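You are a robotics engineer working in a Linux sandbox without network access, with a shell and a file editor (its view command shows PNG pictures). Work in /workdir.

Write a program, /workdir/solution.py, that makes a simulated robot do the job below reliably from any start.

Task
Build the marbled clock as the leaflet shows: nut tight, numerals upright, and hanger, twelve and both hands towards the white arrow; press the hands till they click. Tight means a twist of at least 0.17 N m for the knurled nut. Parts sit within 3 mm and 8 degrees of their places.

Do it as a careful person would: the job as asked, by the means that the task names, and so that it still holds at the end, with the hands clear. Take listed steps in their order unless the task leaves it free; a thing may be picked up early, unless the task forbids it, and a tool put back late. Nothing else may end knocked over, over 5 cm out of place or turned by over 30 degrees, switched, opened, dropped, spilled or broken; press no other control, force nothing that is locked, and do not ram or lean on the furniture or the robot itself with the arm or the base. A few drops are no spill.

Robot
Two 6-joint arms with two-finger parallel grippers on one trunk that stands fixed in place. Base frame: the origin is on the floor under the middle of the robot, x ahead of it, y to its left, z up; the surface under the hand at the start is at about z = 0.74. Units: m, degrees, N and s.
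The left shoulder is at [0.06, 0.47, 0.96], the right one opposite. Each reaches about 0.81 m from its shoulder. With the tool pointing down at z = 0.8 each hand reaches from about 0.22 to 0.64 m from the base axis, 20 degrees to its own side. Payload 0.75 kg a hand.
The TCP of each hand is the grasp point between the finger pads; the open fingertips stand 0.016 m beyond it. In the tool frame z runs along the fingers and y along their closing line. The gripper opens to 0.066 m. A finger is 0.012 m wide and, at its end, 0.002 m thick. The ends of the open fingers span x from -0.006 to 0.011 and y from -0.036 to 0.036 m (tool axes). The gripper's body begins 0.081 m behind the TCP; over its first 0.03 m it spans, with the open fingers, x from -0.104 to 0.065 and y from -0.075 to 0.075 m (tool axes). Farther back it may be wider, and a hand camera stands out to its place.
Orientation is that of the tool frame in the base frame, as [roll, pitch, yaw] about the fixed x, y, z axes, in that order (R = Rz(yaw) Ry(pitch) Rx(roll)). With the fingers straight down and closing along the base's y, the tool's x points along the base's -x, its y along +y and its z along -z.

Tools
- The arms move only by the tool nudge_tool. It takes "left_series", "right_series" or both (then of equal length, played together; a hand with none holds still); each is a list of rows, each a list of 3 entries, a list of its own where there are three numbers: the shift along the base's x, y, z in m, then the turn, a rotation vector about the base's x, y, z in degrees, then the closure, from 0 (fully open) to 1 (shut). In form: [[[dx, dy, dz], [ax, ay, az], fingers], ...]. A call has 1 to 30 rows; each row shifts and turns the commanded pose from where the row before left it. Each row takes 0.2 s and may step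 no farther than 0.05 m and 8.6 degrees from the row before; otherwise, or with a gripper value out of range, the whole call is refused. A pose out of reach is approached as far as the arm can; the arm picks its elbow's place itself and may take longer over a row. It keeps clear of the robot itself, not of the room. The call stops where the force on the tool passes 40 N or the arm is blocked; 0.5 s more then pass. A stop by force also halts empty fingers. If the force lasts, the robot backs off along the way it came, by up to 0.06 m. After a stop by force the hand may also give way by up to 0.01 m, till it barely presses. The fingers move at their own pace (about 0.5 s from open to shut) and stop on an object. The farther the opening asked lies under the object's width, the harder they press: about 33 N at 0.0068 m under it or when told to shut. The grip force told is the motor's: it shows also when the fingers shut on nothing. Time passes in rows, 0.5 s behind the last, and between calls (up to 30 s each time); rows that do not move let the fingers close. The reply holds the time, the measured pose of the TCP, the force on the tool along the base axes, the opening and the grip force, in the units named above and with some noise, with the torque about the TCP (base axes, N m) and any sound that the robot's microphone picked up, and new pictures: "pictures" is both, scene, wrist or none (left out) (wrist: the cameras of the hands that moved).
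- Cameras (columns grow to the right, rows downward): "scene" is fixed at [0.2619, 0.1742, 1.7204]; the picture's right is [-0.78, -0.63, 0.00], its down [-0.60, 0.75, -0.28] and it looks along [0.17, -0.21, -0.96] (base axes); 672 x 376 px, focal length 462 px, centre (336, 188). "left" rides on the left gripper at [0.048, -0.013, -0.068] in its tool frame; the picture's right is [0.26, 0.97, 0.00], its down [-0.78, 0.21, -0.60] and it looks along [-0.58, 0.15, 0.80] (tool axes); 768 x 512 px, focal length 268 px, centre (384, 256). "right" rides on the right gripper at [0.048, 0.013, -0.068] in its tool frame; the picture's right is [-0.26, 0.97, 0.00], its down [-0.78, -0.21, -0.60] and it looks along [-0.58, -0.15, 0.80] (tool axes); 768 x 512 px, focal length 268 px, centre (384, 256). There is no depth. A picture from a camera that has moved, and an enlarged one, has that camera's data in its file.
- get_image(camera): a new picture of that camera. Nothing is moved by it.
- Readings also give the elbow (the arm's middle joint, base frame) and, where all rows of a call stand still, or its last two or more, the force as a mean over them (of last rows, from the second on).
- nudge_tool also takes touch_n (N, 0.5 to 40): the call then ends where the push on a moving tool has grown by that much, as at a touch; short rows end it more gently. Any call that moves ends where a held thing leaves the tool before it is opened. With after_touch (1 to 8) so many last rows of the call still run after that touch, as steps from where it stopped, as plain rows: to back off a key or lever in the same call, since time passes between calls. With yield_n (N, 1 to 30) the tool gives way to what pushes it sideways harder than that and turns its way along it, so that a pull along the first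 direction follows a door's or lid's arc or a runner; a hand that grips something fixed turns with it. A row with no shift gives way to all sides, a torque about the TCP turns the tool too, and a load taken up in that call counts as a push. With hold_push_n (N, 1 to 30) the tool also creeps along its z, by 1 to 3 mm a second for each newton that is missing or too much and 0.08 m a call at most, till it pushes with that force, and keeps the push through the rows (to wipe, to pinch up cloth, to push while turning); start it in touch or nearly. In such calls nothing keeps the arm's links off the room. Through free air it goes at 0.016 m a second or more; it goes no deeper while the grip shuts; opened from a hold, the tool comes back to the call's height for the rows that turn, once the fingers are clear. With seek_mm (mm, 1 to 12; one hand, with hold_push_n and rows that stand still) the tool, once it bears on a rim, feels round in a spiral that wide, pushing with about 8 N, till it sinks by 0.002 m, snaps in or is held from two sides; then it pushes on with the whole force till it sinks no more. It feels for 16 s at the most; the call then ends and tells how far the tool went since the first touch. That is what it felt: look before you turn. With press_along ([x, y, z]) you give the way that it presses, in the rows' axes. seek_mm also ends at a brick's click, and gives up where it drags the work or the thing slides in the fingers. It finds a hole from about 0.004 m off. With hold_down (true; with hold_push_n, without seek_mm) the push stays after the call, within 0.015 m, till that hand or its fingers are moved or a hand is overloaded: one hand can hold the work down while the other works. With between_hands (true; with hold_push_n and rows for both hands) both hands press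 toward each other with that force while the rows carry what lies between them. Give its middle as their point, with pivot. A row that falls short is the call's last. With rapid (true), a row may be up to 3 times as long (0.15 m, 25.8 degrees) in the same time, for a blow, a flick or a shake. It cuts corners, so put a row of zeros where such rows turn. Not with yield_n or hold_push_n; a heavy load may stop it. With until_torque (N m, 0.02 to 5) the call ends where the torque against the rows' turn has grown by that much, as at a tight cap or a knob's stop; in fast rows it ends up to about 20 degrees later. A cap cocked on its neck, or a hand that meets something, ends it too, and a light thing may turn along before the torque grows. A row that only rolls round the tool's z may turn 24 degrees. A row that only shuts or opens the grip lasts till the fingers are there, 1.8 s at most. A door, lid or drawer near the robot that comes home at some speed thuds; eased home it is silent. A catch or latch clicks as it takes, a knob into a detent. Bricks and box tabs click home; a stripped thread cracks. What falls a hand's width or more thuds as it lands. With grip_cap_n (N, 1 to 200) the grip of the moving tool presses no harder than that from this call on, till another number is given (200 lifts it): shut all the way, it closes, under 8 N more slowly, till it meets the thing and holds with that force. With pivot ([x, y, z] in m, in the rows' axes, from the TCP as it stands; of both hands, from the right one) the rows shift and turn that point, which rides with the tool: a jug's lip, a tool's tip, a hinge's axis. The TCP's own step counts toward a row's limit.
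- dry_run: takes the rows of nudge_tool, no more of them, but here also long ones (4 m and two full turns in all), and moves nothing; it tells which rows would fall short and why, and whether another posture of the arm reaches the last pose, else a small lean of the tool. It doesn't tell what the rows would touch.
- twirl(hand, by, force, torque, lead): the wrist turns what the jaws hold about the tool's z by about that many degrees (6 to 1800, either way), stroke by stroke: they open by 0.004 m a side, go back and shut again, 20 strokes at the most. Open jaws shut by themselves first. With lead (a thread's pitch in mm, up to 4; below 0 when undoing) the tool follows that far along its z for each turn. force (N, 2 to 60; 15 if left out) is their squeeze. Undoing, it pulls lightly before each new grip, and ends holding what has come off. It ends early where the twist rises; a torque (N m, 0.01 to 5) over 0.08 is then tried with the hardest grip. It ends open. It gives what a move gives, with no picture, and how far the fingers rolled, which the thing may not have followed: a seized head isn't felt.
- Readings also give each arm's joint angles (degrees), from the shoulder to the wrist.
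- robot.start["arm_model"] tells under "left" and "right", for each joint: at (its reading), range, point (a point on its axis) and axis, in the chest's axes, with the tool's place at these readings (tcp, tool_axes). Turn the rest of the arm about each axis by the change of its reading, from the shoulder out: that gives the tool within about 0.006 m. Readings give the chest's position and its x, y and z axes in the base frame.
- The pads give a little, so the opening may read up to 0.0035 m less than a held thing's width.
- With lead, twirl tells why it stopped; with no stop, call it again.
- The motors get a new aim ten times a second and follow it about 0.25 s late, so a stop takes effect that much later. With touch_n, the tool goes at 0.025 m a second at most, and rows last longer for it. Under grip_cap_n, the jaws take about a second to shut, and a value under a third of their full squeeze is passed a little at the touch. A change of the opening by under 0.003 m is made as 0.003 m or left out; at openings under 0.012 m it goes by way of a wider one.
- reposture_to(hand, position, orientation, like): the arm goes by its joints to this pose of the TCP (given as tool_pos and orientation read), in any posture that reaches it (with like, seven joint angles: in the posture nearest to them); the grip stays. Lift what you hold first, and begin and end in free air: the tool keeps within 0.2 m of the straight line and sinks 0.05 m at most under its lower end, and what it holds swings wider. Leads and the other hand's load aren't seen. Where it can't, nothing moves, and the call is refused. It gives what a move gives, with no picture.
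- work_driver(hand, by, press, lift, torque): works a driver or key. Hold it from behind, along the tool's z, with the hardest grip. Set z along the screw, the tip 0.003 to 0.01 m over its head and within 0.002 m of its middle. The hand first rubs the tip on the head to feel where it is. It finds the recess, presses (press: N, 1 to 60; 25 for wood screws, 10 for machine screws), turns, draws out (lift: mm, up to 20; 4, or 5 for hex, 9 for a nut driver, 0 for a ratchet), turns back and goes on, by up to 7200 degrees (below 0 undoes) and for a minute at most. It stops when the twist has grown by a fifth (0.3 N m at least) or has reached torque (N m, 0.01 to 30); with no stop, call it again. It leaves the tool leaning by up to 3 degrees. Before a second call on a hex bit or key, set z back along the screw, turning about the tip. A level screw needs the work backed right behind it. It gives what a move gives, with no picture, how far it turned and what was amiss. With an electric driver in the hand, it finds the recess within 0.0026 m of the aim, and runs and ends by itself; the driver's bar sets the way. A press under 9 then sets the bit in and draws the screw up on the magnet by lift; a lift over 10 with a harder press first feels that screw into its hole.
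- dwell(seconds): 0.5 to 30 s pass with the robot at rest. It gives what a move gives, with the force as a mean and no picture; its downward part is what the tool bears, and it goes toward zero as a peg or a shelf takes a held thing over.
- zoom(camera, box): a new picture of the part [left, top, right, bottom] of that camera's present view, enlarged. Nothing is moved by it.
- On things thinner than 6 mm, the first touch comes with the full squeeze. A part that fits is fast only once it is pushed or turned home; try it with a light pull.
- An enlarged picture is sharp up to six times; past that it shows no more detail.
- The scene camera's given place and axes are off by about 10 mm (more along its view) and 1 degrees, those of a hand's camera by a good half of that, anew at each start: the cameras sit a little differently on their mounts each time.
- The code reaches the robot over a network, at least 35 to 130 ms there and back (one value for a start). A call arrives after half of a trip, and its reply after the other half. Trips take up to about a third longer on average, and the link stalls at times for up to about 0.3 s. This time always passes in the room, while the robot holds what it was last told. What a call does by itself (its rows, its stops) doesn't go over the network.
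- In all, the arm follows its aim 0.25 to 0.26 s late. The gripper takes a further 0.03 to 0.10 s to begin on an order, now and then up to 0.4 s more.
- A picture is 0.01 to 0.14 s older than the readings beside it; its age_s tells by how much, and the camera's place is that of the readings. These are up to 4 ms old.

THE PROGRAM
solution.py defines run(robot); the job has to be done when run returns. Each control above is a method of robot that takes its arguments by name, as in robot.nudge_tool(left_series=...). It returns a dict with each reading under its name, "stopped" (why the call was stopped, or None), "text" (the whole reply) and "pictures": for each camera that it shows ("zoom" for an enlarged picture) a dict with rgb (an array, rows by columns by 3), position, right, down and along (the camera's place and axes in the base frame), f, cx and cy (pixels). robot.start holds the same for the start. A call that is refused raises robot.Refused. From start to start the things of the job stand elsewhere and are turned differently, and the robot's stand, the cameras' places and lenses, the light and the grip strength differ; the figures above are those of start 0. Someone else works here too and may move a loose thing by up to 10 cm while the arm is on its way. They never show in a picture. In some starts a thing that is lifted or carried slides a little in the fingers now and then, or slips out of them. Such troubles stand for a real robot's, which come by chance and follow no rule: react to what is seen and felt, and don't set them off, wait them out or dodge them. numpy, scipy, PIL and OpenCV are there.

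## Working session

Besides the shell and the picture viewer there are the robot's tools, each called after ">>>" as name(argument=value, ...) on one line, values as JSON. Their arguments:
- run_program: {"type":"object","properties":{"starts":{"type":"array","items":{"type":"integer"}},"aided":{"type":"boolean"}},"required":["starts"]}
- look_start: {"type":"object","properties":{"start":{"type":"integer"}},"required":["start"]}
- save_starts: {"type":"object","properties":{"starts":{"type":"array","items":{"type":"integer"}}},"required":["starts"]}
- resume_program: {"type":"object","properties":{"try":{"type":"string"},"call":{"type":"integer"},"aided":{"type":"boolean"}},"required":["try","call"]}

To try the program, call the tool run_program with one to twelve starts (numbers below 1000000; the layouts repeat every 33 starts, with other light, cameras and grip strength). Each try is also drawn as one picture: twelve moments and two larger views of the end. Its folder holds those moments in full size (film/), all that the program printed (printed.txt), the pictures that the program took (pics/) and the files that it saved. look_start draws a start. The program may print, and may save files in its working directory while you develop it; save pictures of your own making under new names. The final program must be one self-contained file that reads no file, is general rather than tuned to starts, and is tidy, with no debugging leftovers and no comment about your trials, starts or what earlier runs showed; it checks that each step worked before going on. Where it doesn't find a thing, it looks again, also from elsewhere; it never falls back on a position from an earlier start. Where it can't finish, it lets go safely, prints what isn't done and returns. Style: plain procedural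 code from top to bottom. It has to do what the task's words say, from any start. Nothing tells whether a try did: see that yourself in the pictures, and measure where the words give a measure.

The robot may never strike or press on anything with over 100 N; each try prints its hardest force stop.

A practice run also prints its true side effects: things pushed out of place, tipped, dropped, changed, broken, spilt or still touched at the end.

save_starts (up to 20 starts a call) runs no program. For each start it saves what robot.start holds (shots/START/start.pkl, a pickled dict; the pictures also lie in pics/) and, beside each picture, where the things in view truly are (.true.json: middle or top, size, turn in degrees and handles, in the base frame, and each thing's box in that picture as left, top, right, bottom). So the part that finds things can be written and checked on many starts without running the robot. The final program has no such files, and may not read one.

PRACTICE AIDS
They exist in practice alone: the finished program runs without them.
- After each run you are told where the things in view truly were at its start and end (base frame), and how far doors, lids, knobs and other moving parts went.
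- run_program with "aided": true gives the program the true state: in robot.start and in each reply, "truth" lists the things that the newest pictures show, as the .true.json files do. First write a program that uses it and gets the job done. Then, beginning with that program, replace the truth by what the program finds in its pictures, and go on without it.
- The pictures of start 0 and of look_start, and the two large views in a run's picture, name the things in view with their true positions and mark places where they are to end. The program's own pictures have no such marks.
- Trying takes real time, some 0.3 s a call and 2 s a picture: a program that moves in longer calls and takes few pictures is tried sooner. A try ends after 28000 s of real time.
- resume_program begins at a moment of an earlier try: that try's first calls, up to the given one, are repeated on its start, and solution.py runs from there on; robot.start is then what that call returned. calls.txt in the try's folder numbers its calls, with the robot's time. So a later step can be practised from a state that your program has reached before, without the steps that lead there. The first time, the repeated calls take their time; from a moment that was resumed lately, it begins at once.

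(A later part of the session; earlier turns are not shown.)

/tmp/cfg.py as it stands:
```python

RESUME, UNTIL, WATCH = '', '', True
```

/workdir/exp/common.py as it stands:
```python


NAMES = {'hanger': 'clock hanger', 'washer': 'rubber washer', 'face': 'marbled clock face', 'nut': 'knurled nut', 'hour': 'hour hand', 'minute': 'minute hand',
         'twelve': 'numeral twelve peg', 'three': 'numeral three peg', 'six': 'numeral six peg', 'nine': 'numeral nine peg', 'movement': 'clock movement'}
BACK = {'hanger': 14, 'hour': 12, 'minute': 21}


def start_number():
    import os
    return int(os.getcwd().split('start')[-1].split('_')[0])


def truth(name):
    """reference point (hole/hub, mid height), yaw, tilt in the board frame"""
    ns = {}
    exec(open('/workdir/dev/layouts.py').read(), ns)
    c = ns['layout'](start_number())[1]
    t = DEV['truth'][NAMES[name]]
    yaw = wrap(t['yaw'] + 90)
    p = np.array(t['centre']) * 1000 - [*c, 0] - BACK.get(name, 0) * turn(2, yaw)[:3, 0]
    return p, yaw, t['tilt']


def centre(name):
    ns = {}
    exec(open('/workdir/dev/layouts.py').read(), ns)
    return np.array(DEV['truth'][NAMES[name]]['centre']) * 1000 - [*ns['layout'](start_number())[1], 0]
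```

```bash
cd /workdir && cat go.sh && cat dev/n.sh && wc -l src/*.py exp/*.py && cat src/p9a_handle.py
```

```text
#!/bin/bash
# go.sh [resume checkpoint] [until] [watch]
cd /workdir; printf "\nRESUME, UNTIL, WATCH = '%s', '%s', %s\n" "$1" "$2" "${3:-False}" > /tmp/cfg.py
./build.sh "exp/common.py /tmp/cfg.py exp/full.py"
#!/bin/bash
# n.sh run pattern [width]
grep -E "$2" /workdir/runs/$1/notes.txt | sed 's/array//g; s/np.float64//g; s/  */ /g; s/\[ /[/g' | cut -c1-${3:-170}
    59 src/dev_hooks.py
   179 src/p1_geom.py
   206 src/p2_move.py
   421 src/p3_calib.py
   165 src/p4_models.py
   235 src/p5_see.py
    56 src/p6_face.py
   139 src/p7_find.py
   160 src/p8_plan.py
   209 src/p9a_handle.py
   164 src/p9b_job.py
    29 exp/common.py
   128 exp/common_old.py
    27 exp/e1.py
    32 exp/e10.py
    26 exp/e11.py
    25 exp/e2.py
    41 exp/e3.py
    45 exp/e4.py
    25 exp/e5.py
    37 exp/e6.py
    34 exp/e7.py
    48 exp/e8.py
    49 exp/e9.py
    28 exp/full.py
  2567 total


# ---------------------------------------------------------------- taking and putting

# How far over its seat a part meets the opening that takes it, and the spacing of the places to try about that.
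ENTRY = {'hanger': (38.5, 1.3), 'washer': (36.5, 1.3), 'face': (33.5, 1.3), 'nut': (20.0, 1.3), 'hour': (13.5, 0.8),
         'minute': (4.5, 0.5), **dict.fromkeys(PEGS, (7.0, 1.0))}
FINE = (1.5, 1.0, 0.7, 0.5)


def backed(T, distance):
    """The tool's pose drawn back, half upward and half along the fingers."""
    way = np.array([0, 0, 1]) - T[:3, 2]
    return shift(*way / norm(way) * distance) @ T


def settle(hand, T, tolerance=0.8):
    """Goes to T in free air, and again while the readings show the fingertips off it."""
    for _ in range(4):
        glide(hand, T, 5)
        if norm(miss(hand, T)) < tolerance:
            break


def relax(hand):
    """Takes back what the command leads the joints by, so that the tool stops pushing."""
    arm = ARM[hand]
    send(hand, [arm['q'] + arm['lag']], False)
    arm['slack'] = np.clip(arm['command'] - arm['lag'] - arm['q'], -SLACK, SLACK)


def holding(hand):
    return ARM[hand]['opening'] > 4.5


def look_again(hand, name):
    """Finds a part from just over the place where it was seen. None if it no longer lies there."""
    view = look(hand)
    if name == 'face':
        return fit_face(view, WORLD[name], [3, 3, 1, 1, 1, 3])
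    views, spread = [zoom_on(hand, np.vstack(bodies_at(name, WORLD[name])))], [3, 3, 1, 1.5, 1.5, 4]
    rough, outline_share = fit_part(name, views, WORLD[name], spread, (4, 2.5, 1.5), [colour_mask(views[0], name)])
    T, share = max((fit_part(name, views, WORLD[name], spread, FINE, start=start) for start in (rough, WORLD[name])),
                   key=lambda fit: fit[1])
    note('again', name, untwist(inverse(WORLD[name]) @ T), outline_share, share)  #DEV
    return T if share + 0.5 * outline_share > 0.6 else None


def measure_held(hand):
    """Finds how the part sits between the fingers. Gives whether that could be seen."""
    arm = ARM[hand]
    name = arm['holds']
    DEV['tag'] = 'held_' + name  #DEV
    if name == 'face':
        T = fit_face(snap(hand), tool(hand) @ arm['grip'], [3, 3, 3, 4, 4, 3])
    else:
        views = [zoom_on(hand, apply(tool(hand) @ arm['grip'], 1.15 * np.vstack(PARTS[name]['bodies'])))]
        guess, closing = tool(hand) @ arm['grip'], tool(hand)[:3, 1]
        across = np.cross(closing, guess[:3, 2]) / norm(np.cross(closing, guess[:3, 2]))
        axes, spread = frame(np.c_[across, closing, np.cross(across, closing)]), [2.5, 0.5, 2.5, 1.5, 8, 10]
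        rough, _ = fit_part(name, views, guess, spread, (5, 4, 2.5, 1.5), [colour_mask(views[0], name)], axes)
        T, share = max((fit_part(name, views, guess, spread, FINE, None, axes, start) for start in (rough, guess)),
                       key=lambda fit: fit[1])
        T, match = read_numeral(name, views, T) if name in PEGS else (T, 1.0)
        note('held', name, untwist(inverse(guess) @ T), 'outline', _, 'share', share, 'match', match, 'opening', arm['opening'])  #DEV
        T = T if share > 0.4 and match > 0.9 else None
    if T is not None:
        arm['grip'] = inverse(tool(hand)) @ T
    return T is not None


def let_go(hand):
    """Opens the fingers, draws them off and gives where the part was."""
    arm = ARM[hand]
    place = (tool(hand) @ arm['grip'])[:3, 3]
    relax(hand)
    set_opening(hand, widths(arm['holds'])[1], False)
    way = raised if arm['holds'] == 'face' else backed
    arm['holds'] = None
    glide(hand, way(tool(hand), 10), 3, False)
    glide(hand, raised(aim(hand), 20))
    return place


def pick(hand, name, G):
    """Takes a part by a grasp and lifts it. Gives whether the fingers hold it."""
    arm = ARM[hand]
    use(hand)
    arm['asked'] = widths(name)[1]
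    travel(hand, backed(WORLD[name] @ G, 28))
    DEV['tag'] = 'pick_' + name  #DEV
    P = look_again(hand, name)
    del WORLD[name]
    if P is None:
        return False
    T = P @ G
    settle(hand, backed(T, 14), 1.2)
    if name != 'face':
        settle(hand, backed(T, 5))
    glide(hand, raised(T, -1.0 * (name == 'face')), 2, False)
    grip = inverse(tool(hand)) @ P
    arm.update(holds=name, grip=frame(inverse(G)[:3, :3], [grip[0, 3], inverse(G)[1, 3], grip[2, 3]]))
    m = miss(hand, T)  #DEV
    set_opening(hand, 0, False, grip_cap_n=10 if name == 'washer' else 200)
    note('picked', name, 'miss', m, 'opening', arm['opening'], 'q', arm['q'])  #DEV
    if holding(hand):
        glide(hand, raised(aim(hand), 8), 2, False)
        glide(hand, raised(aim(hand), 24), 5)
    if not holding(hand):
        let_go(hand)
    return arm['holds'] is not None


def carry(hand, pose):
    """Brings the held part to a pose in free air. Gives whether it is still held there."""
    arm = ARM[hand]
    height = TRAVEL_HEIGHT + 30 * (PARTS[arm['holds']]['kind'] == 'pointer')
    for _ in range(3):
        if not travel(hand, pose @ inverse(arm['grip']), height)['stopped'] or not holding(hand):
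            break
    return holding(hand)


def set_down(hand, pose, measured):
    """Lowers the held part till it touches the board at a pose."""
    arm = ARM[hand]
    if not carry(hand, raised(pose, 22)):
        return
    look(hand)
    if measured:
        measure_held(hand)
    T = pose @ inverse(arm['grip'])
    settle(hand, raised(T, 6), 1.5)
    glide(hand, raised(T, -1.5), 2, False)


def lower(hand, seat, entry, pitch):
    """Lowers the held part to its seat; where it is held up, it tries the places round about. Gives whether it got there."""
    height = entry
    for k in range(10):
        aside = turn(2, 137.5 * k)[:3, 0] * pitch * np.sqrt(k)
        T = shift(*aside) @ seat @ turn(2, 3 * np.sin(2.1 * k)) @ inverse(ARM[hand]['grip'])
        if height > entry - 1.5:
            settle(hand, raised(T, entry + 3))
            trim(hand, raised(T, entry + 3), 0.5 * pitch)
        else:
            glide(hand, raised(T, height + 2.5), 2, False)
        wanted = height
        while height < wanted + 2.5 and wanted > -3:
            wanted = max(height - 7, -3)
            glide(hand, raised(T, wanted), 2, False)
            height = -miss(hand, T)[2]
            note('lower', k, 'wanted', wanted, 'height', height, 'off', aside[:2] - miss(hand, T)[:2], 'F', ARM[hand]['force'])  #DEV
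            if not holding(hand):
                return False
        if height < 2.2:
            return True
        if k % 3 == 2 and height > entry - 1.5:
            glide(hand, raised(T, entry + 3), 3, False)
            measure_held(hand)
    return False


def follow_face(view):
    """Refits the face on the clock. Gives how far above its true height it appears."""
    T = fit_face(view, WORLD['face'], [1.5, 1.5, 1, 0.3, 0.3, 3])
    if T is None:
        return 0.0
    WORLD['face'] = shift(*T[:2, 3], FACE_TOP) @ turn(2, bearing(T[:3, 0]))
    return T[2, 3] - FACE_TOP


def put_on(hand, name, seat):
    """Brings the held part on to its seat on the clock. Gives False if it must be taken anew for that."""
    arm = ARM[hand]
    entry, pitch = ENTRY[name]
    ahead = (seat @ inverse(arm['grip']))[:2, 0]
    if not carry(hand, shift(*ahead * -22 * (name in PEGS), entry + 10) @ seat):
        return True
    DEV['tag'] = 'over_' + name  #DEV
    view = look(hand)
    offset = follow_face(view) if STATE['face_on'] else 0.0
    if not measure_held(hand):
        return not holding(hand)
    seat, cost = best_target(hand, name, seats(name), abs(seats(name) - seat)[:, :3, :3].max((1, 2)) * 10)
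    if not np.isfinite(cost):
        return False
    if lower(hand, raised(seat, offset), entry, pitch) and PARTS[name]['kind'] == 'pointer':
        checkpoint(name + '_on')  #DEV
        press(hand)
    board_may_have_slid(1.0)
    return True


def move(name, aside, doubt):
    """Takes a part and puts it on its seat, or down again where it can be taken better. Gives where it was let go."""
    place = apply(WORLD[name], PARTS[name]['core'])
    hand, G, true, S, onward = plan(name, aside, doubt)
    if hand is None or not pick(hand, name, G):
        WORLD.pop(name, None)
        return place
    measured = true and measure_held(hand)
    seat, direct = best_target(hand, name, seats(name))
    stage, staged = best_target(hand, name, S, onward)
    note('targets', name, 'direct', direct, 'staged', staged, measured)  #DEV
    if aside or not measured or direct > staged or not put_on(hand, name, seat):
        stage, staged = best_target(hand, name, S, onward)
        set_down(hand, stage if np.isfinite(staged) else shift(*place) @ tool(hand) @ ARM[hand]['grip'], measured)
    return let_go(hand)
```

```bash
cd /workdir && cat src/p9b_job.py && cat exp/full.py && cat src/dev_hooks.py
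```

```text
# ---------------------------------------------------------------- the nut and the hands

def swing_for_nut():
    """The arm, and its grasps from the start to the end of the widest easy stroke about the shaft."""
    headings, leans = np.arange(0, -540, -15.0), np.array([-35, -25, -15, 0, 15, 25, 35])
    rise = 5 * np.sin(np.radians(leans))
    G = pinch(vector(rise, 0, abs(rise) - 1.7), 0, leans)
    poses = shift(*WORLD['face'][:2, 3], NUT_SEATED) @ turn(2, headings)
    possible = np.isfinite(pair_costs('nut', poses, G, room_for('nut')))
    choices = []
    for hand, clear in zip(SIDE, possible):
        cost = np.where(clear, effort(hand, poses[:, None] @ G), np.inf)
        cost[1:] += np.where(abs(np.diff(joints_for(hand, poses[:, None] @ G), axis=0)).max(-1) < 45, 0, np.inf)
        choices += [(cost[k:k + steps + 1, j].max() + 24 / steps + abs(leans[j]) / 30, hand, headings[k], steps, j)
                    for k in range(24) for steps in (3, 4, 6, 8, 10) for j in range(len(leans))]
    cost, hand, heading, steps, j = min(choices)
    note('swing', cost, hand, heading, steps, leans[j])  #DEV
    return hand, turn(2, heading) @ G[j], 15 * steps


def swing(hand, G, start, end, free):
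    """Turns the tool clockwise about the shaft. Gives the twist that resists at the end."""
    angles = np.linspace(start, end, int(abs(end - start) / 8) + 2)[1:]
    path = joints_for(hand, shift(*WORLD['face'][:2, 3], NUT_SEATED) @ turn(2, -angles) @ G)
    reply = send(hand, commands_along(hand, path), free)
    axis = ARM[hand]['read'][:3, 2]
    return np.dot(reply[hand + '_torque'], axis) / axis[2]


def tighten_nut():
    """Screws the nut down stroke by stroke till its twist has risen twice to TIGHT. Gives whether it has."""
    hand, G, sweep = swing_for_nut()
    arm = ARM[hand]
    use(hand)
    arm['asked'] = widths('nut')[1]
    travel(hand, raised(shift(*WORLD['face'][:2, 3], NUT_SEATED) @ G, 30))
    DEV['tag'] = 'screw'  #DEV
    G = raised(G, follow_face(look(hand)))
    idle, turned, risen = [], 0, 0
    while risen < 2 and turned < 8 * 360:
        grasp = raised(G, max(0, 3 - turned / 500))
        settle(hand, shift(*WORLD['face'][:2, 3], NUT_SEATED) @ grasp, 1.0)
        set_opening(hand, 0, False, grip_cap_n=200)
        if not 19 < arm['opening'] < 27:
            break
        angles, twists, rise = [0], [], 0
        while angles[-1] < sweep and rise < TIGHT:
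            angles.append(min(angles[-1] + (5 if rise > 0.08 or risen else 15), sweep))
            twists.append(swing(hand, grasp, angles[-2], angles[-1], False))
            rise = twists[-1] - (np.median([np.interp(angles[-1], *stroke) for stroke in idle[-5:]]) if idle else 0.25)
        note('stroke', turned, 'twists', np.array(twists), 'rise', rise, 'tips', fingertips(tool(hand)), 'opening', arm['opening'])  #DEV
        risen = risen + 1 if rise >= TIGHT else 0
        if not risen:
            idle.append((angles[1:], twists))
        turned += angles[-1]
        relax(hand)
        set_opening(hand, widths('nut')[1], False)
        swing(hand, grasp, angles[-1], 0, True)
        if DEV.get('watch'): zoom_on(hand, ring(30, 786)); note('truth', *[(truth(n)[0].round(), truth(n)[1]) for n in ('nut', 'face', 'movement', 'hanger')])  #DEV
    set_opening(hand, widths('nut')[1], False)
    glide(hand, raised(aim(hand), 30))
    board_may_have_slid(2.0)
    return risen == 2


def press(hand):
    """Presses the held hand down its shaft, harder and harder, till it clicks."""
    arm = ARM[hand]
    name = arm['holds']
    for force in (5, 9, 13, 17, 22, 27, 33):
        reply = send(hand, [arm['q'] + arm['lag'] + yield_for(hand, arm['grip'][:3, 3], np.array([0, 0, -force]))], False)
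        note('press', force, (tool(hand) @ arm['grip'])[:3, 3], arm['force'])  #DEV
        if 'click' in reply['text']:
            STATE['clicked'].add(name)
        if name in STATE['clicked'] or reply['stopped'] or not holding(hand):
            break


# ---------------------------------------------------------------- the job

NUT_SEATED, TIGHT = 786.5, 0.25
PART_NAMES = ('face', 'hanger', 'washer', 'twelve', 'six', 'three', 'nine', 'nut', 'minute', 'hour')


def seated(name):
    """Whether a part was last seen on its seat."""
    seat, T = seats(name)[0], WORLD[name]
    offset = T[:3, 3] - seat[:3, 3]
    if PARTS[name]['kind'] == 'ring':
        return norm(offset[:2]) < 2.5 and offset[2] < 3 and abs(slope(T[:3, 2]) - 90) > 83
    return norm(offset[:2]) < 2.5 and abs(offset[2]) < 3 and norm(untwist(inverse(seat) @ T)[3:]) < 6


def check_seat(name):
    """Looks at a part's seat from two sides and enters the part if it is found there."""
    DEV['tag'] = 'check_' + name  #DEV
    if name == 'face':
        return inspect_face(np.array([0, 0, FACE_TOP]))
    seat = seats(name)[0]
    hand, poses = viewpoints(seat[:3, 3], 855, (-45, 45))
    use(hand)
    ARM[hand]['asked'] = WIDEST
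    views, offsets = [], []
    for T in poses:
        travel(hand, T)
        view = look(hand)
        offsets.append(follow_face(view) if STATE['face_on'] else 0.0)
        views.append(zoom_on(hand, apply(seat, 1.3 * np.vstack(PARTS[name]['bodies']))))
    seat = seats(name)[0]
    yaws = (0, -7, 7) if PARTS[name]['kind'] in ('plate', 'pointer') else (0,)
    T, share = max((fit_part(name, views, raised(seat, z) @ turn(2, yaw), [1.5, 1.5, 2, 2, 2, 6], (2.5,) + FINE)
                    for z in (0, 3, 6, -3) for yaw in yaws), key=lambda fit: fit[1])
    T, match = read_numeral(name, views, T) if name in PEGS else (T, 1.0)
    note('check', name, untwist(inverse(seat) @ T), 'share', share, 'match', match, 'offsets', np.array(offsets))  #DEV
    if share > 0.4 and match > 0.85:
        WORLD[name] = raised(T, -np.mean(offsets))


def bring(name, done, aside=False):
    """Moves a part, finding it anew each time, until it lies as wanted. Gives whether it does."""
    place = None
    for attempt in range(9):
        if name not in WORLD and not find([name], place):
            return False
        if done(name):
            return True
        if attempt == 8:
            return False
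        place = move(name, aside, attempt / 2)
        if norm((place - seats(name)[0][:3, 3])[:2]) < 8:
            check_seat(name)
        if name not in WORLD:
            inspect(name, place)


def out_of_the_way(name):
    """Whether a loose part can still be taken once the face is on."""
    return norm(WORLD[name][:2, 3]) > 112 and norm(np.vstack(bodies_at(name, WORLD[name]))[:, :2]).min() > 88


def fit_face_on():
    """Clears the loose parts from where the face will be and puts it on."""
    for name in PART_NAMES[3:]:
        if not bring(name, out_of_the_way, aside=True):
            return False
    if not bring('face', seated):
        return False
    WORLD['face'] = shift(*WORLD['face'][:2, 3], FACE_TOP) @ turn(2, bearing(WORLD['face'][:3, 0]))
    STATE['face_on'] = True
    return True


def fit_nut():
    if not bring('nut', seated) or not tighten_nut():
        return False
    check_seat('nut')
    return True


STEPS = (('hanger', lambda: bring('hanger', seated)), ('washer', lambda: bring('washer', seated)), ('face', fit_face_on),
         ('nut', lambda: bring('nut', seated)), ('tight', fit_nut),
         *((name, lambda name=name: bring(name, seated)) for name in (*PEGS, 'hour', 'minute')))


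def run(robot):
    steps = list(STEPS)
    if RESUME:
        restore(robot, RESUME)
        steps = steps[[s[0] for s in steps].index(RESUME.split('cp_')[1][:-4]) + 1:] if 'cp_found' not in RESUME else steps
    else:
        wake_up(Counted(robot))
        STATE['clicked'] = set()
        DEV['tag'] = 'boot'
        for hand in ('left', 'right'):
            note('arm', hand, calibrate_arm(hand))
        note('found', find(PART_NAMES))
        checkpoint('found')
    DEV['watch'] = WATCH
    for name, step in steps:
        ok = step()
        note('STEP', name, ok)
        if not ok:
            print('failed', name)
            break
        checkpoint(name)
        if name == UNTIL:
            break
    for hand in SIDE:
        park(hand)
    finish()


# ---- development hooks (not in the final program)
np.set_printoptions(precision=2, suppress=True, linewidth=200)
DEV = {'n': 0, 'trace': [], 'tag': '', 'truth': {}, 'calls': 0}


def note(*a):
    with open('notes.txt', 'a') as f:
        print('%6.1f' % STATE.get('time', 0), *[round(float(x), 2) if isinstance(x, (float, np.floating)) else x for x in a], file=f)


def trace(kind, hand, reply, *more):
    arm = ARM[hand]
    DEV['trace'].append((kind, hand, reply['time'], arm['q'].copy(), arm['command'].copy(), arm['slack'].copy(), arm['force'], reply.get(hand + '_torque'), arm['opening'], more))
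    extra = [l for l in reply['text'].split('\n') if not l.startswith(('time', 'left', 'right', 'chest'))]
    if reply['stopped'] or extra:
        note('REPLY', hand, reply['stopped'], extra)


def snapshot():
    return {'STATE': {k: v for k, v in STATE.items() if k != 'robot'}, 'ARM': ARM, 'WORLD': WORLD, 'truth': DEV['truth']}


def keep(view, reply):
    DEV['n'] += 1
    view['n'], view['tag'] = DEV['n'], DEV['tag']
    for t in reply.get('truth') or []:
        DEV['truth'][t['name']] = t
    ok, jpg = cv2.imencode('.png', view['rgb'][..., ::-1].astype(np.uint8))
    d = {k: v for k, v in view.items() if k not in ('rgb', 'hidden')}
    pickle.dump({'view': d, 'png': jpg, **snapshot()}, open('v%03d.pkl' % DEV['n'], 'wb'))
    note('pic', DEV['n'], view['hand'], DEV['tag'])


def finish():
    pickle.dump({'trace': DEV['trace'], **snapshot()}, open('end.pkl', 'wb'))


class Counted:
    def __init__(self, robot):
        self.robot, self.start, self.Refused = robot, robot.start, robot.Refused

    def __getattr__(self, name):
        def call(**k):
            DEV['calls'] += 1
            return getattr(self.robot, name)(**k)
        return call


def checkpoint(name):
    pickle.dump({'calls': DEV['calls'], 'n': DEV['n'], **snapshot()}, open('cp_%s.pkl' % name, 'wb'))
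    note('CHECKPOINT', name, 'call', DEV['calls'])


def restore(robot, path):
    d = pickle.load(open(path, 'rb'))
    STATE.update(d['STATE'], robot=Counted(robot)); ARM.update(d['ARM']); WORLD.update(d['WORLD'])
    DEV.update(calls=d['calls'], truth=d['truth'])
```

```bash
cd /workdir && cat src/p1_geom.py src/p2_move.py
```

```text
"""Builds the marbled clock with two arms.

Lengths are in mm and angles in degrees. Poses are 4 x 4 matrices in the board's frame: the origin
lies under the shaft, x points the way of the white arrow, and z is the height over the floor.
"""
import itertools

import cv2
import numpy as np
from scipy import ndimage
from scipy.spatial.transform import Rotation
import pickle, time  #DEV


# ---------------------------------------------------------------- geometry

def frame(rotation=np.eye(3), position=(0, 0, 0)):
    T = np.zeros(np.broadcast_shapes(np.shape(rotation)[:-2], np.shape(position)[:-1]) + (4, 4))
    T[..., :3, :3], T[..., :3, 3], T[..., 3, 3] = rotation, position, 1
    return T


def vector(*parts):
    return np.stack(np.broadcast_arrays(*parts), -1).astype(float)


def shift(x, y, z):
    return frame(position=vector(x, y, z))


def turn(axis, angle):
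    """The pose turned by an angle about axis 0 (x), 1 (y) or 2 (z)."""
    c, s = np.cos(np.radians(angle)), np.sin(np.radians(angle))
    i, j = (axis + 1) % 3, (axis + 2) % 3
    T = np.zeros(np.shape(angle) + (4, 4))
    T[..., i, i], T[..., i, j], T[..., j, i], T[..., j, j] = c, -s, s, c
    T[..., axis, axis] = T[..., 3, 3] = 1
    return T


def twist(v):
    """The pose given by a shift v[:3] and a rotation vector v[3:]."""
    return frame(cv2.Rodrigues(np.radians(v[3:6], dtype=float))[0], v[:3])


def untwist(T):
    return np.r_[T[:3, 3], Rotation.from_matrix(T[:3, :3]).as_rotvec(degrees=True)]


def inverse(T):
    return np.linalg.inv(T)


def apply(T, points):
    """Carries points by a pose; with a stack of poses, by each of them."""
    offset = T[..., :3, 3] if np.ndim(points) == 1 else T[..., None, :3, 3]
    return np.asarray(points) @ np.swapaxes(T[..., :3, :3], -1, -2) + offset


def raised(T, height):
    return shift(0, 0, height) @ T


def wrap(angle):
    return (angle + 180) % 360 - 180


def bearing(v):
    return np.degrees(np.arctan2(v[..., 1], v[..., 0]))


def slope(v):
    """The angle between a direction and straight up."""
    return np.degrees(np.arctan2(norm(v[..., :2]), v[..., 2]))


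def norm(v):
    return np.linalg.norm(v, axis=-1)


def ring(radius, z, count=24, x=0.0, y=0.0):
    a = np.arange(count) * 2 * np.pi / count
    return np.c_[x + radius * np.cos(a), y + radius * np.sin(a), np.full(count, float(z))]


def rectangle(x0, x1, y0, y1, z):
    return np.array([[x0, y0, z], [x1, y0, z], [x1, y1, z], [x0, y1, z]], float)


# ---------------------------------------------------------------- the arms

SIDE = {'right': 1.0, 'left': -1.0}
OTHER = {'right': 'left', 'left': 'right'}
SHOULDER = {'right': np.array([60.0, -470.0, 960.0]), 'left': np.array([60.0, 470.0, 960.0])}
UPPER_ARM, FOREARM, HAND, KNEE = 305.85, 300.0, 199.7, 11.227
JOINT_LOW = np.array([-170, -100, 22, -165, 12, -169])
JOINT_HIGH = np.array([170, 70, 160, 165, 121, 169])
WIDEST = 66.0

STATE = {}   # the robot and the board's place
ARM = {}     # per arm: readings, command, calibration
WORLD = {}   # per part: its pose as last seen


def arccos(x):
    return np.degrees(np.arccos(np.clip(x, -1, 1)))


def forward(hand, q):
    """The tool's pose in the base frame as the motors read it."""
    s, q = SIDE[hand], np.moveaxis(q, -1, 0)
    waist = turn(2, s * q[0])
    fore = waist @ turn(1, q[1] + q[2] - 90)
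    T = fore @ turn(0, s * q[3]) @ turn(1, q[4]) @ turn(0, s * q[5]) @ turn(1, 90)
    upper = (waist @ turn(1, q[1] + KNEE))[..., :3, 2]
    T[..., :3, 3] = SHOULDER[hand] + UPPER_ARM * upper + FOREARM * fore[..., :3, 0] + HAND * T[..., :3, 2]
    return T


def backward(hand, T):
    """The joint angles for a tool pose in the base frame; out of reach, the arm is stretched."""
    s = SIDE[hand]
    wrist = T[..., :3, 3] - HAND * T[..., :3, 2] - SHOULDER[hand]
    d = norm(wrist)
    bend = arccos((d * d - UPPER_ARM ** 2 - FOREARM ** 2) / (2 * UPPER_ARM * FOREARM))
    rise = arccos((d * d + UPPER_ARM ** 2 - FOREARM ** 2) / (2 * UPPER_ARM * d))
    q1, q2 = slope(wrist) - rise - KNEE, bend + KNEE
    M = turn(1, 90 - q1 - q2) @ turn(2, -bearing(wrist)) @ T @ turn(1, -90)
    return vector(s * bearing(wrist), q1, q2, s * bearing(vector(-M[..., 2, 0], M[..., 1, 0])),
                  arccos(M[..., 0, 0]), s * bearing(M[..., 0, [2, 1]]))


def arm_errors(hand, x):
    """Splits an arm's calibration into the stand's pose, the joints' offsets and the tool's offset."""
    stand = shift(*SHOULDER[hand]) @ twist(x[:6]) @ shift(*-SHOULDER[hand])
    return STATE['board_from_base'] @ stand, x[6:12], twist(x[12:18] + x[18:24])


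def tool_at(hand, q, x=None):
    """Where the tool truly is, in the board's frame, when the motors read q."""
    stand, offsets, tool = arm_errors(hand, ARM[hand]['x'] if x is None else x)
    return stand @ forward(hand, q + offsets) @ tool


def joints_for(hand, T):
    """What the motors read when the tool truly is at T."""
    stand, offsets, tool = ARM[hand]['errors']
    return backward(hand, inverse(stand) @ T @ inverse(tool)) - offsets


def tool(hand):
    return tool_at(hand, ARM[hand]['q'])


TIP = np.array([3.5, 0.0, 16.0])   # the middle of the fingertips' edge in the tool's frame


def pinch(point, heading, lean):
    """The tool's pose with its fingertips at a point.

    The camera's side faces the heading, and the fingers lean that way; at a lean of 30 degrees the
    camera is straight over the fingertips.
    """
    return frame(position=point) @ turn(2, heading) @ turn(1, -lean) @ turn(0, 180) @ shift(*-TIP)


def fingertips(T):
    return apply(T, TIP)


def finger_hull(opening, side, length=22.0):
    """The corners of the end of one finger in the tool's frame."""
    return np.array([[x, side * (opening / 2 + y), 16 - d] for d in (0, length)
                     for x in (-1.5 - 0.344 * d, 8.43 + 0.196 * d)
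                     for y in (-0.07 + 0.091 * d, 1.59 + 0.449 * d)])


FINGER_ROOT = np.array([[x, y, z] for z, xs, ys in ((-18, (-13, 15), (5, 17)), (-27, (-18, 18), (7, 33)),
                                                    (-65, (-28, 25), (8, 60))) for x in xs for y in ys], float)


# ---------------------------------------------------------------- moving

# A joint stays put until its command has moved through this much slack, either way.
SLACK = np.array([0.18, 0.72, 0.35, 0.07, 0.1, 0.18])
SAG = np.array([0.0, -1.1, -0.4, 0.0, -0.3, 0.0])
TRAVEL_HEIGHT = 842.0


def read(reply):
    """Takes the readings of both arms from a reply."""
    for hand, arm in ARM.items():
        if hand + '_tool_pos' not in reply:
            continue
        rotation = Rotation.from_euler('xyz', reply[hand + '_orientation'], degrees=True).as_matrix()
        arm['read'] = frame(rotation, np.array(reply[hand + '_tool_pos']) * 1000)
        arm['q'] = backward(hand, arm['read'])
        arm['opening'] = reply[hand + '_opening'] * 1000
        arm['squeeze'] = reply[hand + '_grip_force']
        arm['force'] = np.array(reply[hand + '_wrist_force'])
    STATE['time'] = reply['time']  #DEV
    return reply


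def rows_to(hand, goal):
    """The rows of nudge_tool that lead the joints' command to a goal; what rounding leaves over is carried on."""
    arm = ARM[hand]
    for count in itertools.count(1):
        poses = [forward(hand, q) for q in np.linspace(arm['command'], goal, count + 1)]
        if all(norm(step[:3]) < 45 and norm(step[3:]) < 8.3
               for step in (untwist(inverse(A) @ B) for A, B in zip(poses, poses[1:]))):
            break
    rows = []
    for T in poses[1:]:
        step = np.round(T[:3, 3] - arm['sent'][:3, 3], 1)
        rotation = np.round(untwist(T @ inverse(arm['sent']))[3:], 2)
        arm['sent'] = frame(twist(np.r_[0, 0, 0, rotation])[:3, :3] @ arm['sent'][:3, :3], arm['sent'][:3, 3] + step)
        rows.append([list(step / 1000), list(rotation), float(1 - arm['asked'] / WIDEST)])
    arm['slack'] = np.clip(arm['slack'] + goal - arm['command'], -SLACK, SLACK)
    arm['command'] = goal
    return rows


def assume_command(hand, command, in_step):
    arm = ARM[hand]
    arm['command'], arm['sent'], arm['in_step'] = command, forward(hand, command), in_step


def send(hand, commands, free=True, **options):
    """Leads the joints' command through a list of values. A free move ends with nothing in the tool's way."""
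    arm = ARM[hand]
    rows = [row for goal in commands for row in rows_to(hand, np.clip(goal, JOINT_LOW, JOINT_HIGH))]
    for first in range(0, len(rows), 30):
        reply = read(STATE['robot'].nudge_tool(**{hand + '_series': rows[first:first + 30]}, **options))
        trace('send', hand, reply, len(rows), options)  #DEV
        if reply['stopped']:
            assume_command(hand, arm['q'] + arm['lag'] + arm['slack'], False)
            return reply
    behind = arm['command'] - arm['slack'] - arm['q'] - arm['lag']
    if free and abs(behind).max() < 3:
        arm['lag'] += 0.7 * behind
    elif free:
        note('BEHIND', hand, behind, arm['q'])  #DEV
        arm['in_step'] = False
    return reply


def commands_along(hand, path):
    """The commands that make the joints follow a path, with their slack taken up ahead of each move."""
    arm = ARM[hand]
    slack, last, commands = arm['slack'], arm['command'] - arm['lag'] - arm['slack'], []
    for q in path:
        step = q - last
        moving = abs(step) > 0.02
        slack = np.where(moving, np.sign(step) * SLACK, slack)
        last = np.where(moving, q, last)
        commands.append(last + arm['lag'] + slack)
    return commands


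def line(hand, A, B, step):
    """The joint angles along the straight line from tool pose A to B, without A itself."""
    a, b = fingertips(A), fingertips(B)
    rotation = untwist(inverse(A) @ B)[3:]
    count = int(max(1, np.ceil(norm(b - a) / step), np.ceil(norm(rotation) / min(step, 8))))
    path = []
    for t in np.arange(1, count + 1) / count:
        R = (A @ twist(np.r_[0, 0, 0, rotation * t]))[:3, :3]
        path.append(joints_for(hand, frame(R, a + (b - a) * t - R @ TIP)))
    return path


def aim(hand):
    """The pose that the tool would have if nothing were in its way."""
    arm = ARM[hand]
    return tool_at(hand, arm['command'] - arm['lag'] - arm['slack'])


def glide(hand, T, step=8.0, free=True, **options):
    """Moves straight to T by so many mm a row."""
    return send(hand, commands_along(hand, line(hand, aim(hand), T, step)), free, **options)


def set_posture(hand, q):
    """Goes to the joint angles q in free air and makes the command known again."""
    arm = ARM[hand]
    T = forward(hand, q + SAG)
    orientation = Rotation.from_matrix(T[:3, :3]).as_euler('xyz', degrees=True)
    reply = read(STATE['robot'].reposture_to(hand=hand, position=list(T[:3, 3] / 1000), orientation=list(orientation),
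                                             like=list(np.insert(q + SAG, 2, 0))))
    trace('posture', hand, reply)  #DEV
    assume_command(hand, q + SAG, True)
    arm['lag'] = SAG.copy()
    arm['slack'] = np.clip(q - arm['q'], -SLACK, SLACK)


def at_height(T, height):
    return raised(T, max(0.0, height - fingertips(T)[2]))


def off_leaflet(T):
    """The tool's pose drawn back as far as the gripper needs to pass the leaflet."""
    foot, half = STATE['leaflet']
    x, y, z = apply(inverse(foot) @ T, GRIPPER).T
    return shift(-((x + 12 - LEAFLET_LEAN * z) * (abs(y) < half + 20) * (z < 280)).max(initial=0), 0, 0) @ T


def travel(hand, T, height=TRAVEL_HEIGHT):
    """Goes up, over everything on the table and straight down to T."""
    arm = ARM[hand]
    here = aim(hand)
    if norm(untwist(inverse(here) @ T)[3:]) < 12 and norm((fingertips(here) - fingertips(T))[:2]) < 10:
        return glide(hand, T, 15)
    over_here, over_there = at_height(here, height), at_height(T, height)
    path = line(hand, here, over_here, 20)
    if not arm['in_step']:
        send(hand, commands_along(hand, path))
        set_posture(hand, path[-1])
        path = path[-1:]
    start, goal = path[-1], joints_for(hand, over_there)
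    path.append(start)
    count = int(np.ceil(abs((goal - start) / [4, 4, 5, 8, 8, 8]).max())) + 1
    for q in np.linspace(start, goal, count + 1)[1:]:
        between = tool_at(hand, q)
        clear = off_leaflet(at_height(between, height - 1))
        path.append(q if np.allclose(clear, between) else joints_for(hand, clear))
    if fingertips(T)[2] < height:
        path += [goal] + line(hand, over_there, T, 12)
    else:
        path[-1] = goal
    return send(hand, commands_along(hand, path))


def set_opening(hand, opening, free=True, **options):
    """Opens or shuts the fingers where the tool stands."""
    ARM[hand]['asked'] = opening
    return send(hand, [ARM[hand]['command']], free, **options)


def miss(hand, T):
    """How far the fingertips are from where they would be at T."""
    return fingertips(T) - fingertips(tool(hand))


def trim(hand, T, tolerance=0.3, tries=4):
    """Brings the fingertips over their place in T by bending the wrist, which has the least slack."""
    arm = ARM[hand]
    for _ in range(tries):
        error = miss(hand, T)[:2]
        if norm(error) < tolerance:
            return True
        here = fingertips(tool(hand))
        J = np.array([fingertips(tool_at(hand, arm['q'] + 0.1 * e)) - here for e in np.eye(6)[3:5]]).T[:2] / 0.1
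        q = arm['command'] - arm['lag'] - arm['slack']
        q[3:5] += np.linalg.solve(J.T @ J + 0.05 * np.eye(2), J.T @ error)
        send(hand, commands_along(hand, [q]))
    return norm(miss(hand, T)[:2]) < tolerance


def park(hand):
    """Swings an arm out to its own side, high over the table."""
    arm = ARM[hand]
    if arm['parked']:
        return
    q = np.array([-5.0, -9.0, 108.0, 0.0, 75.0, np.clip(arm['q'][5], -150, 150)])
    travel(hand, tool_at(hand, q), max(TRAVEL_HEIGHT + 40, min(fingertips(tool(hand))[2], 950)))
    arm['parked'] = True


def use(hand):
    """Clears the table for one arm."""
    park(OTHER[hand])
    ARM[hand]['parked'] = False


STIFFNESS = np.array([43, 265, 227, 10.4, 37, 10.4])   # of the joints, in N m a radian


def yield_for(hand, point, force):
    """How far the joints' command must lead them for a point of the tool to push with a force."""
    q = ARM[hand]['q']
    here = apply(tool_at(hand, q), point)
    levers = np.array([apply(tool_at(hand, q + 0.1 * e), point) - here for e in np.eye(6)]) / np.radians(0.1) / 1000
    lead = np.degrees(levers @ force / STIFFNESS)
    return lead + np.clip(3 * lead, -SLACK, SLACK)
```

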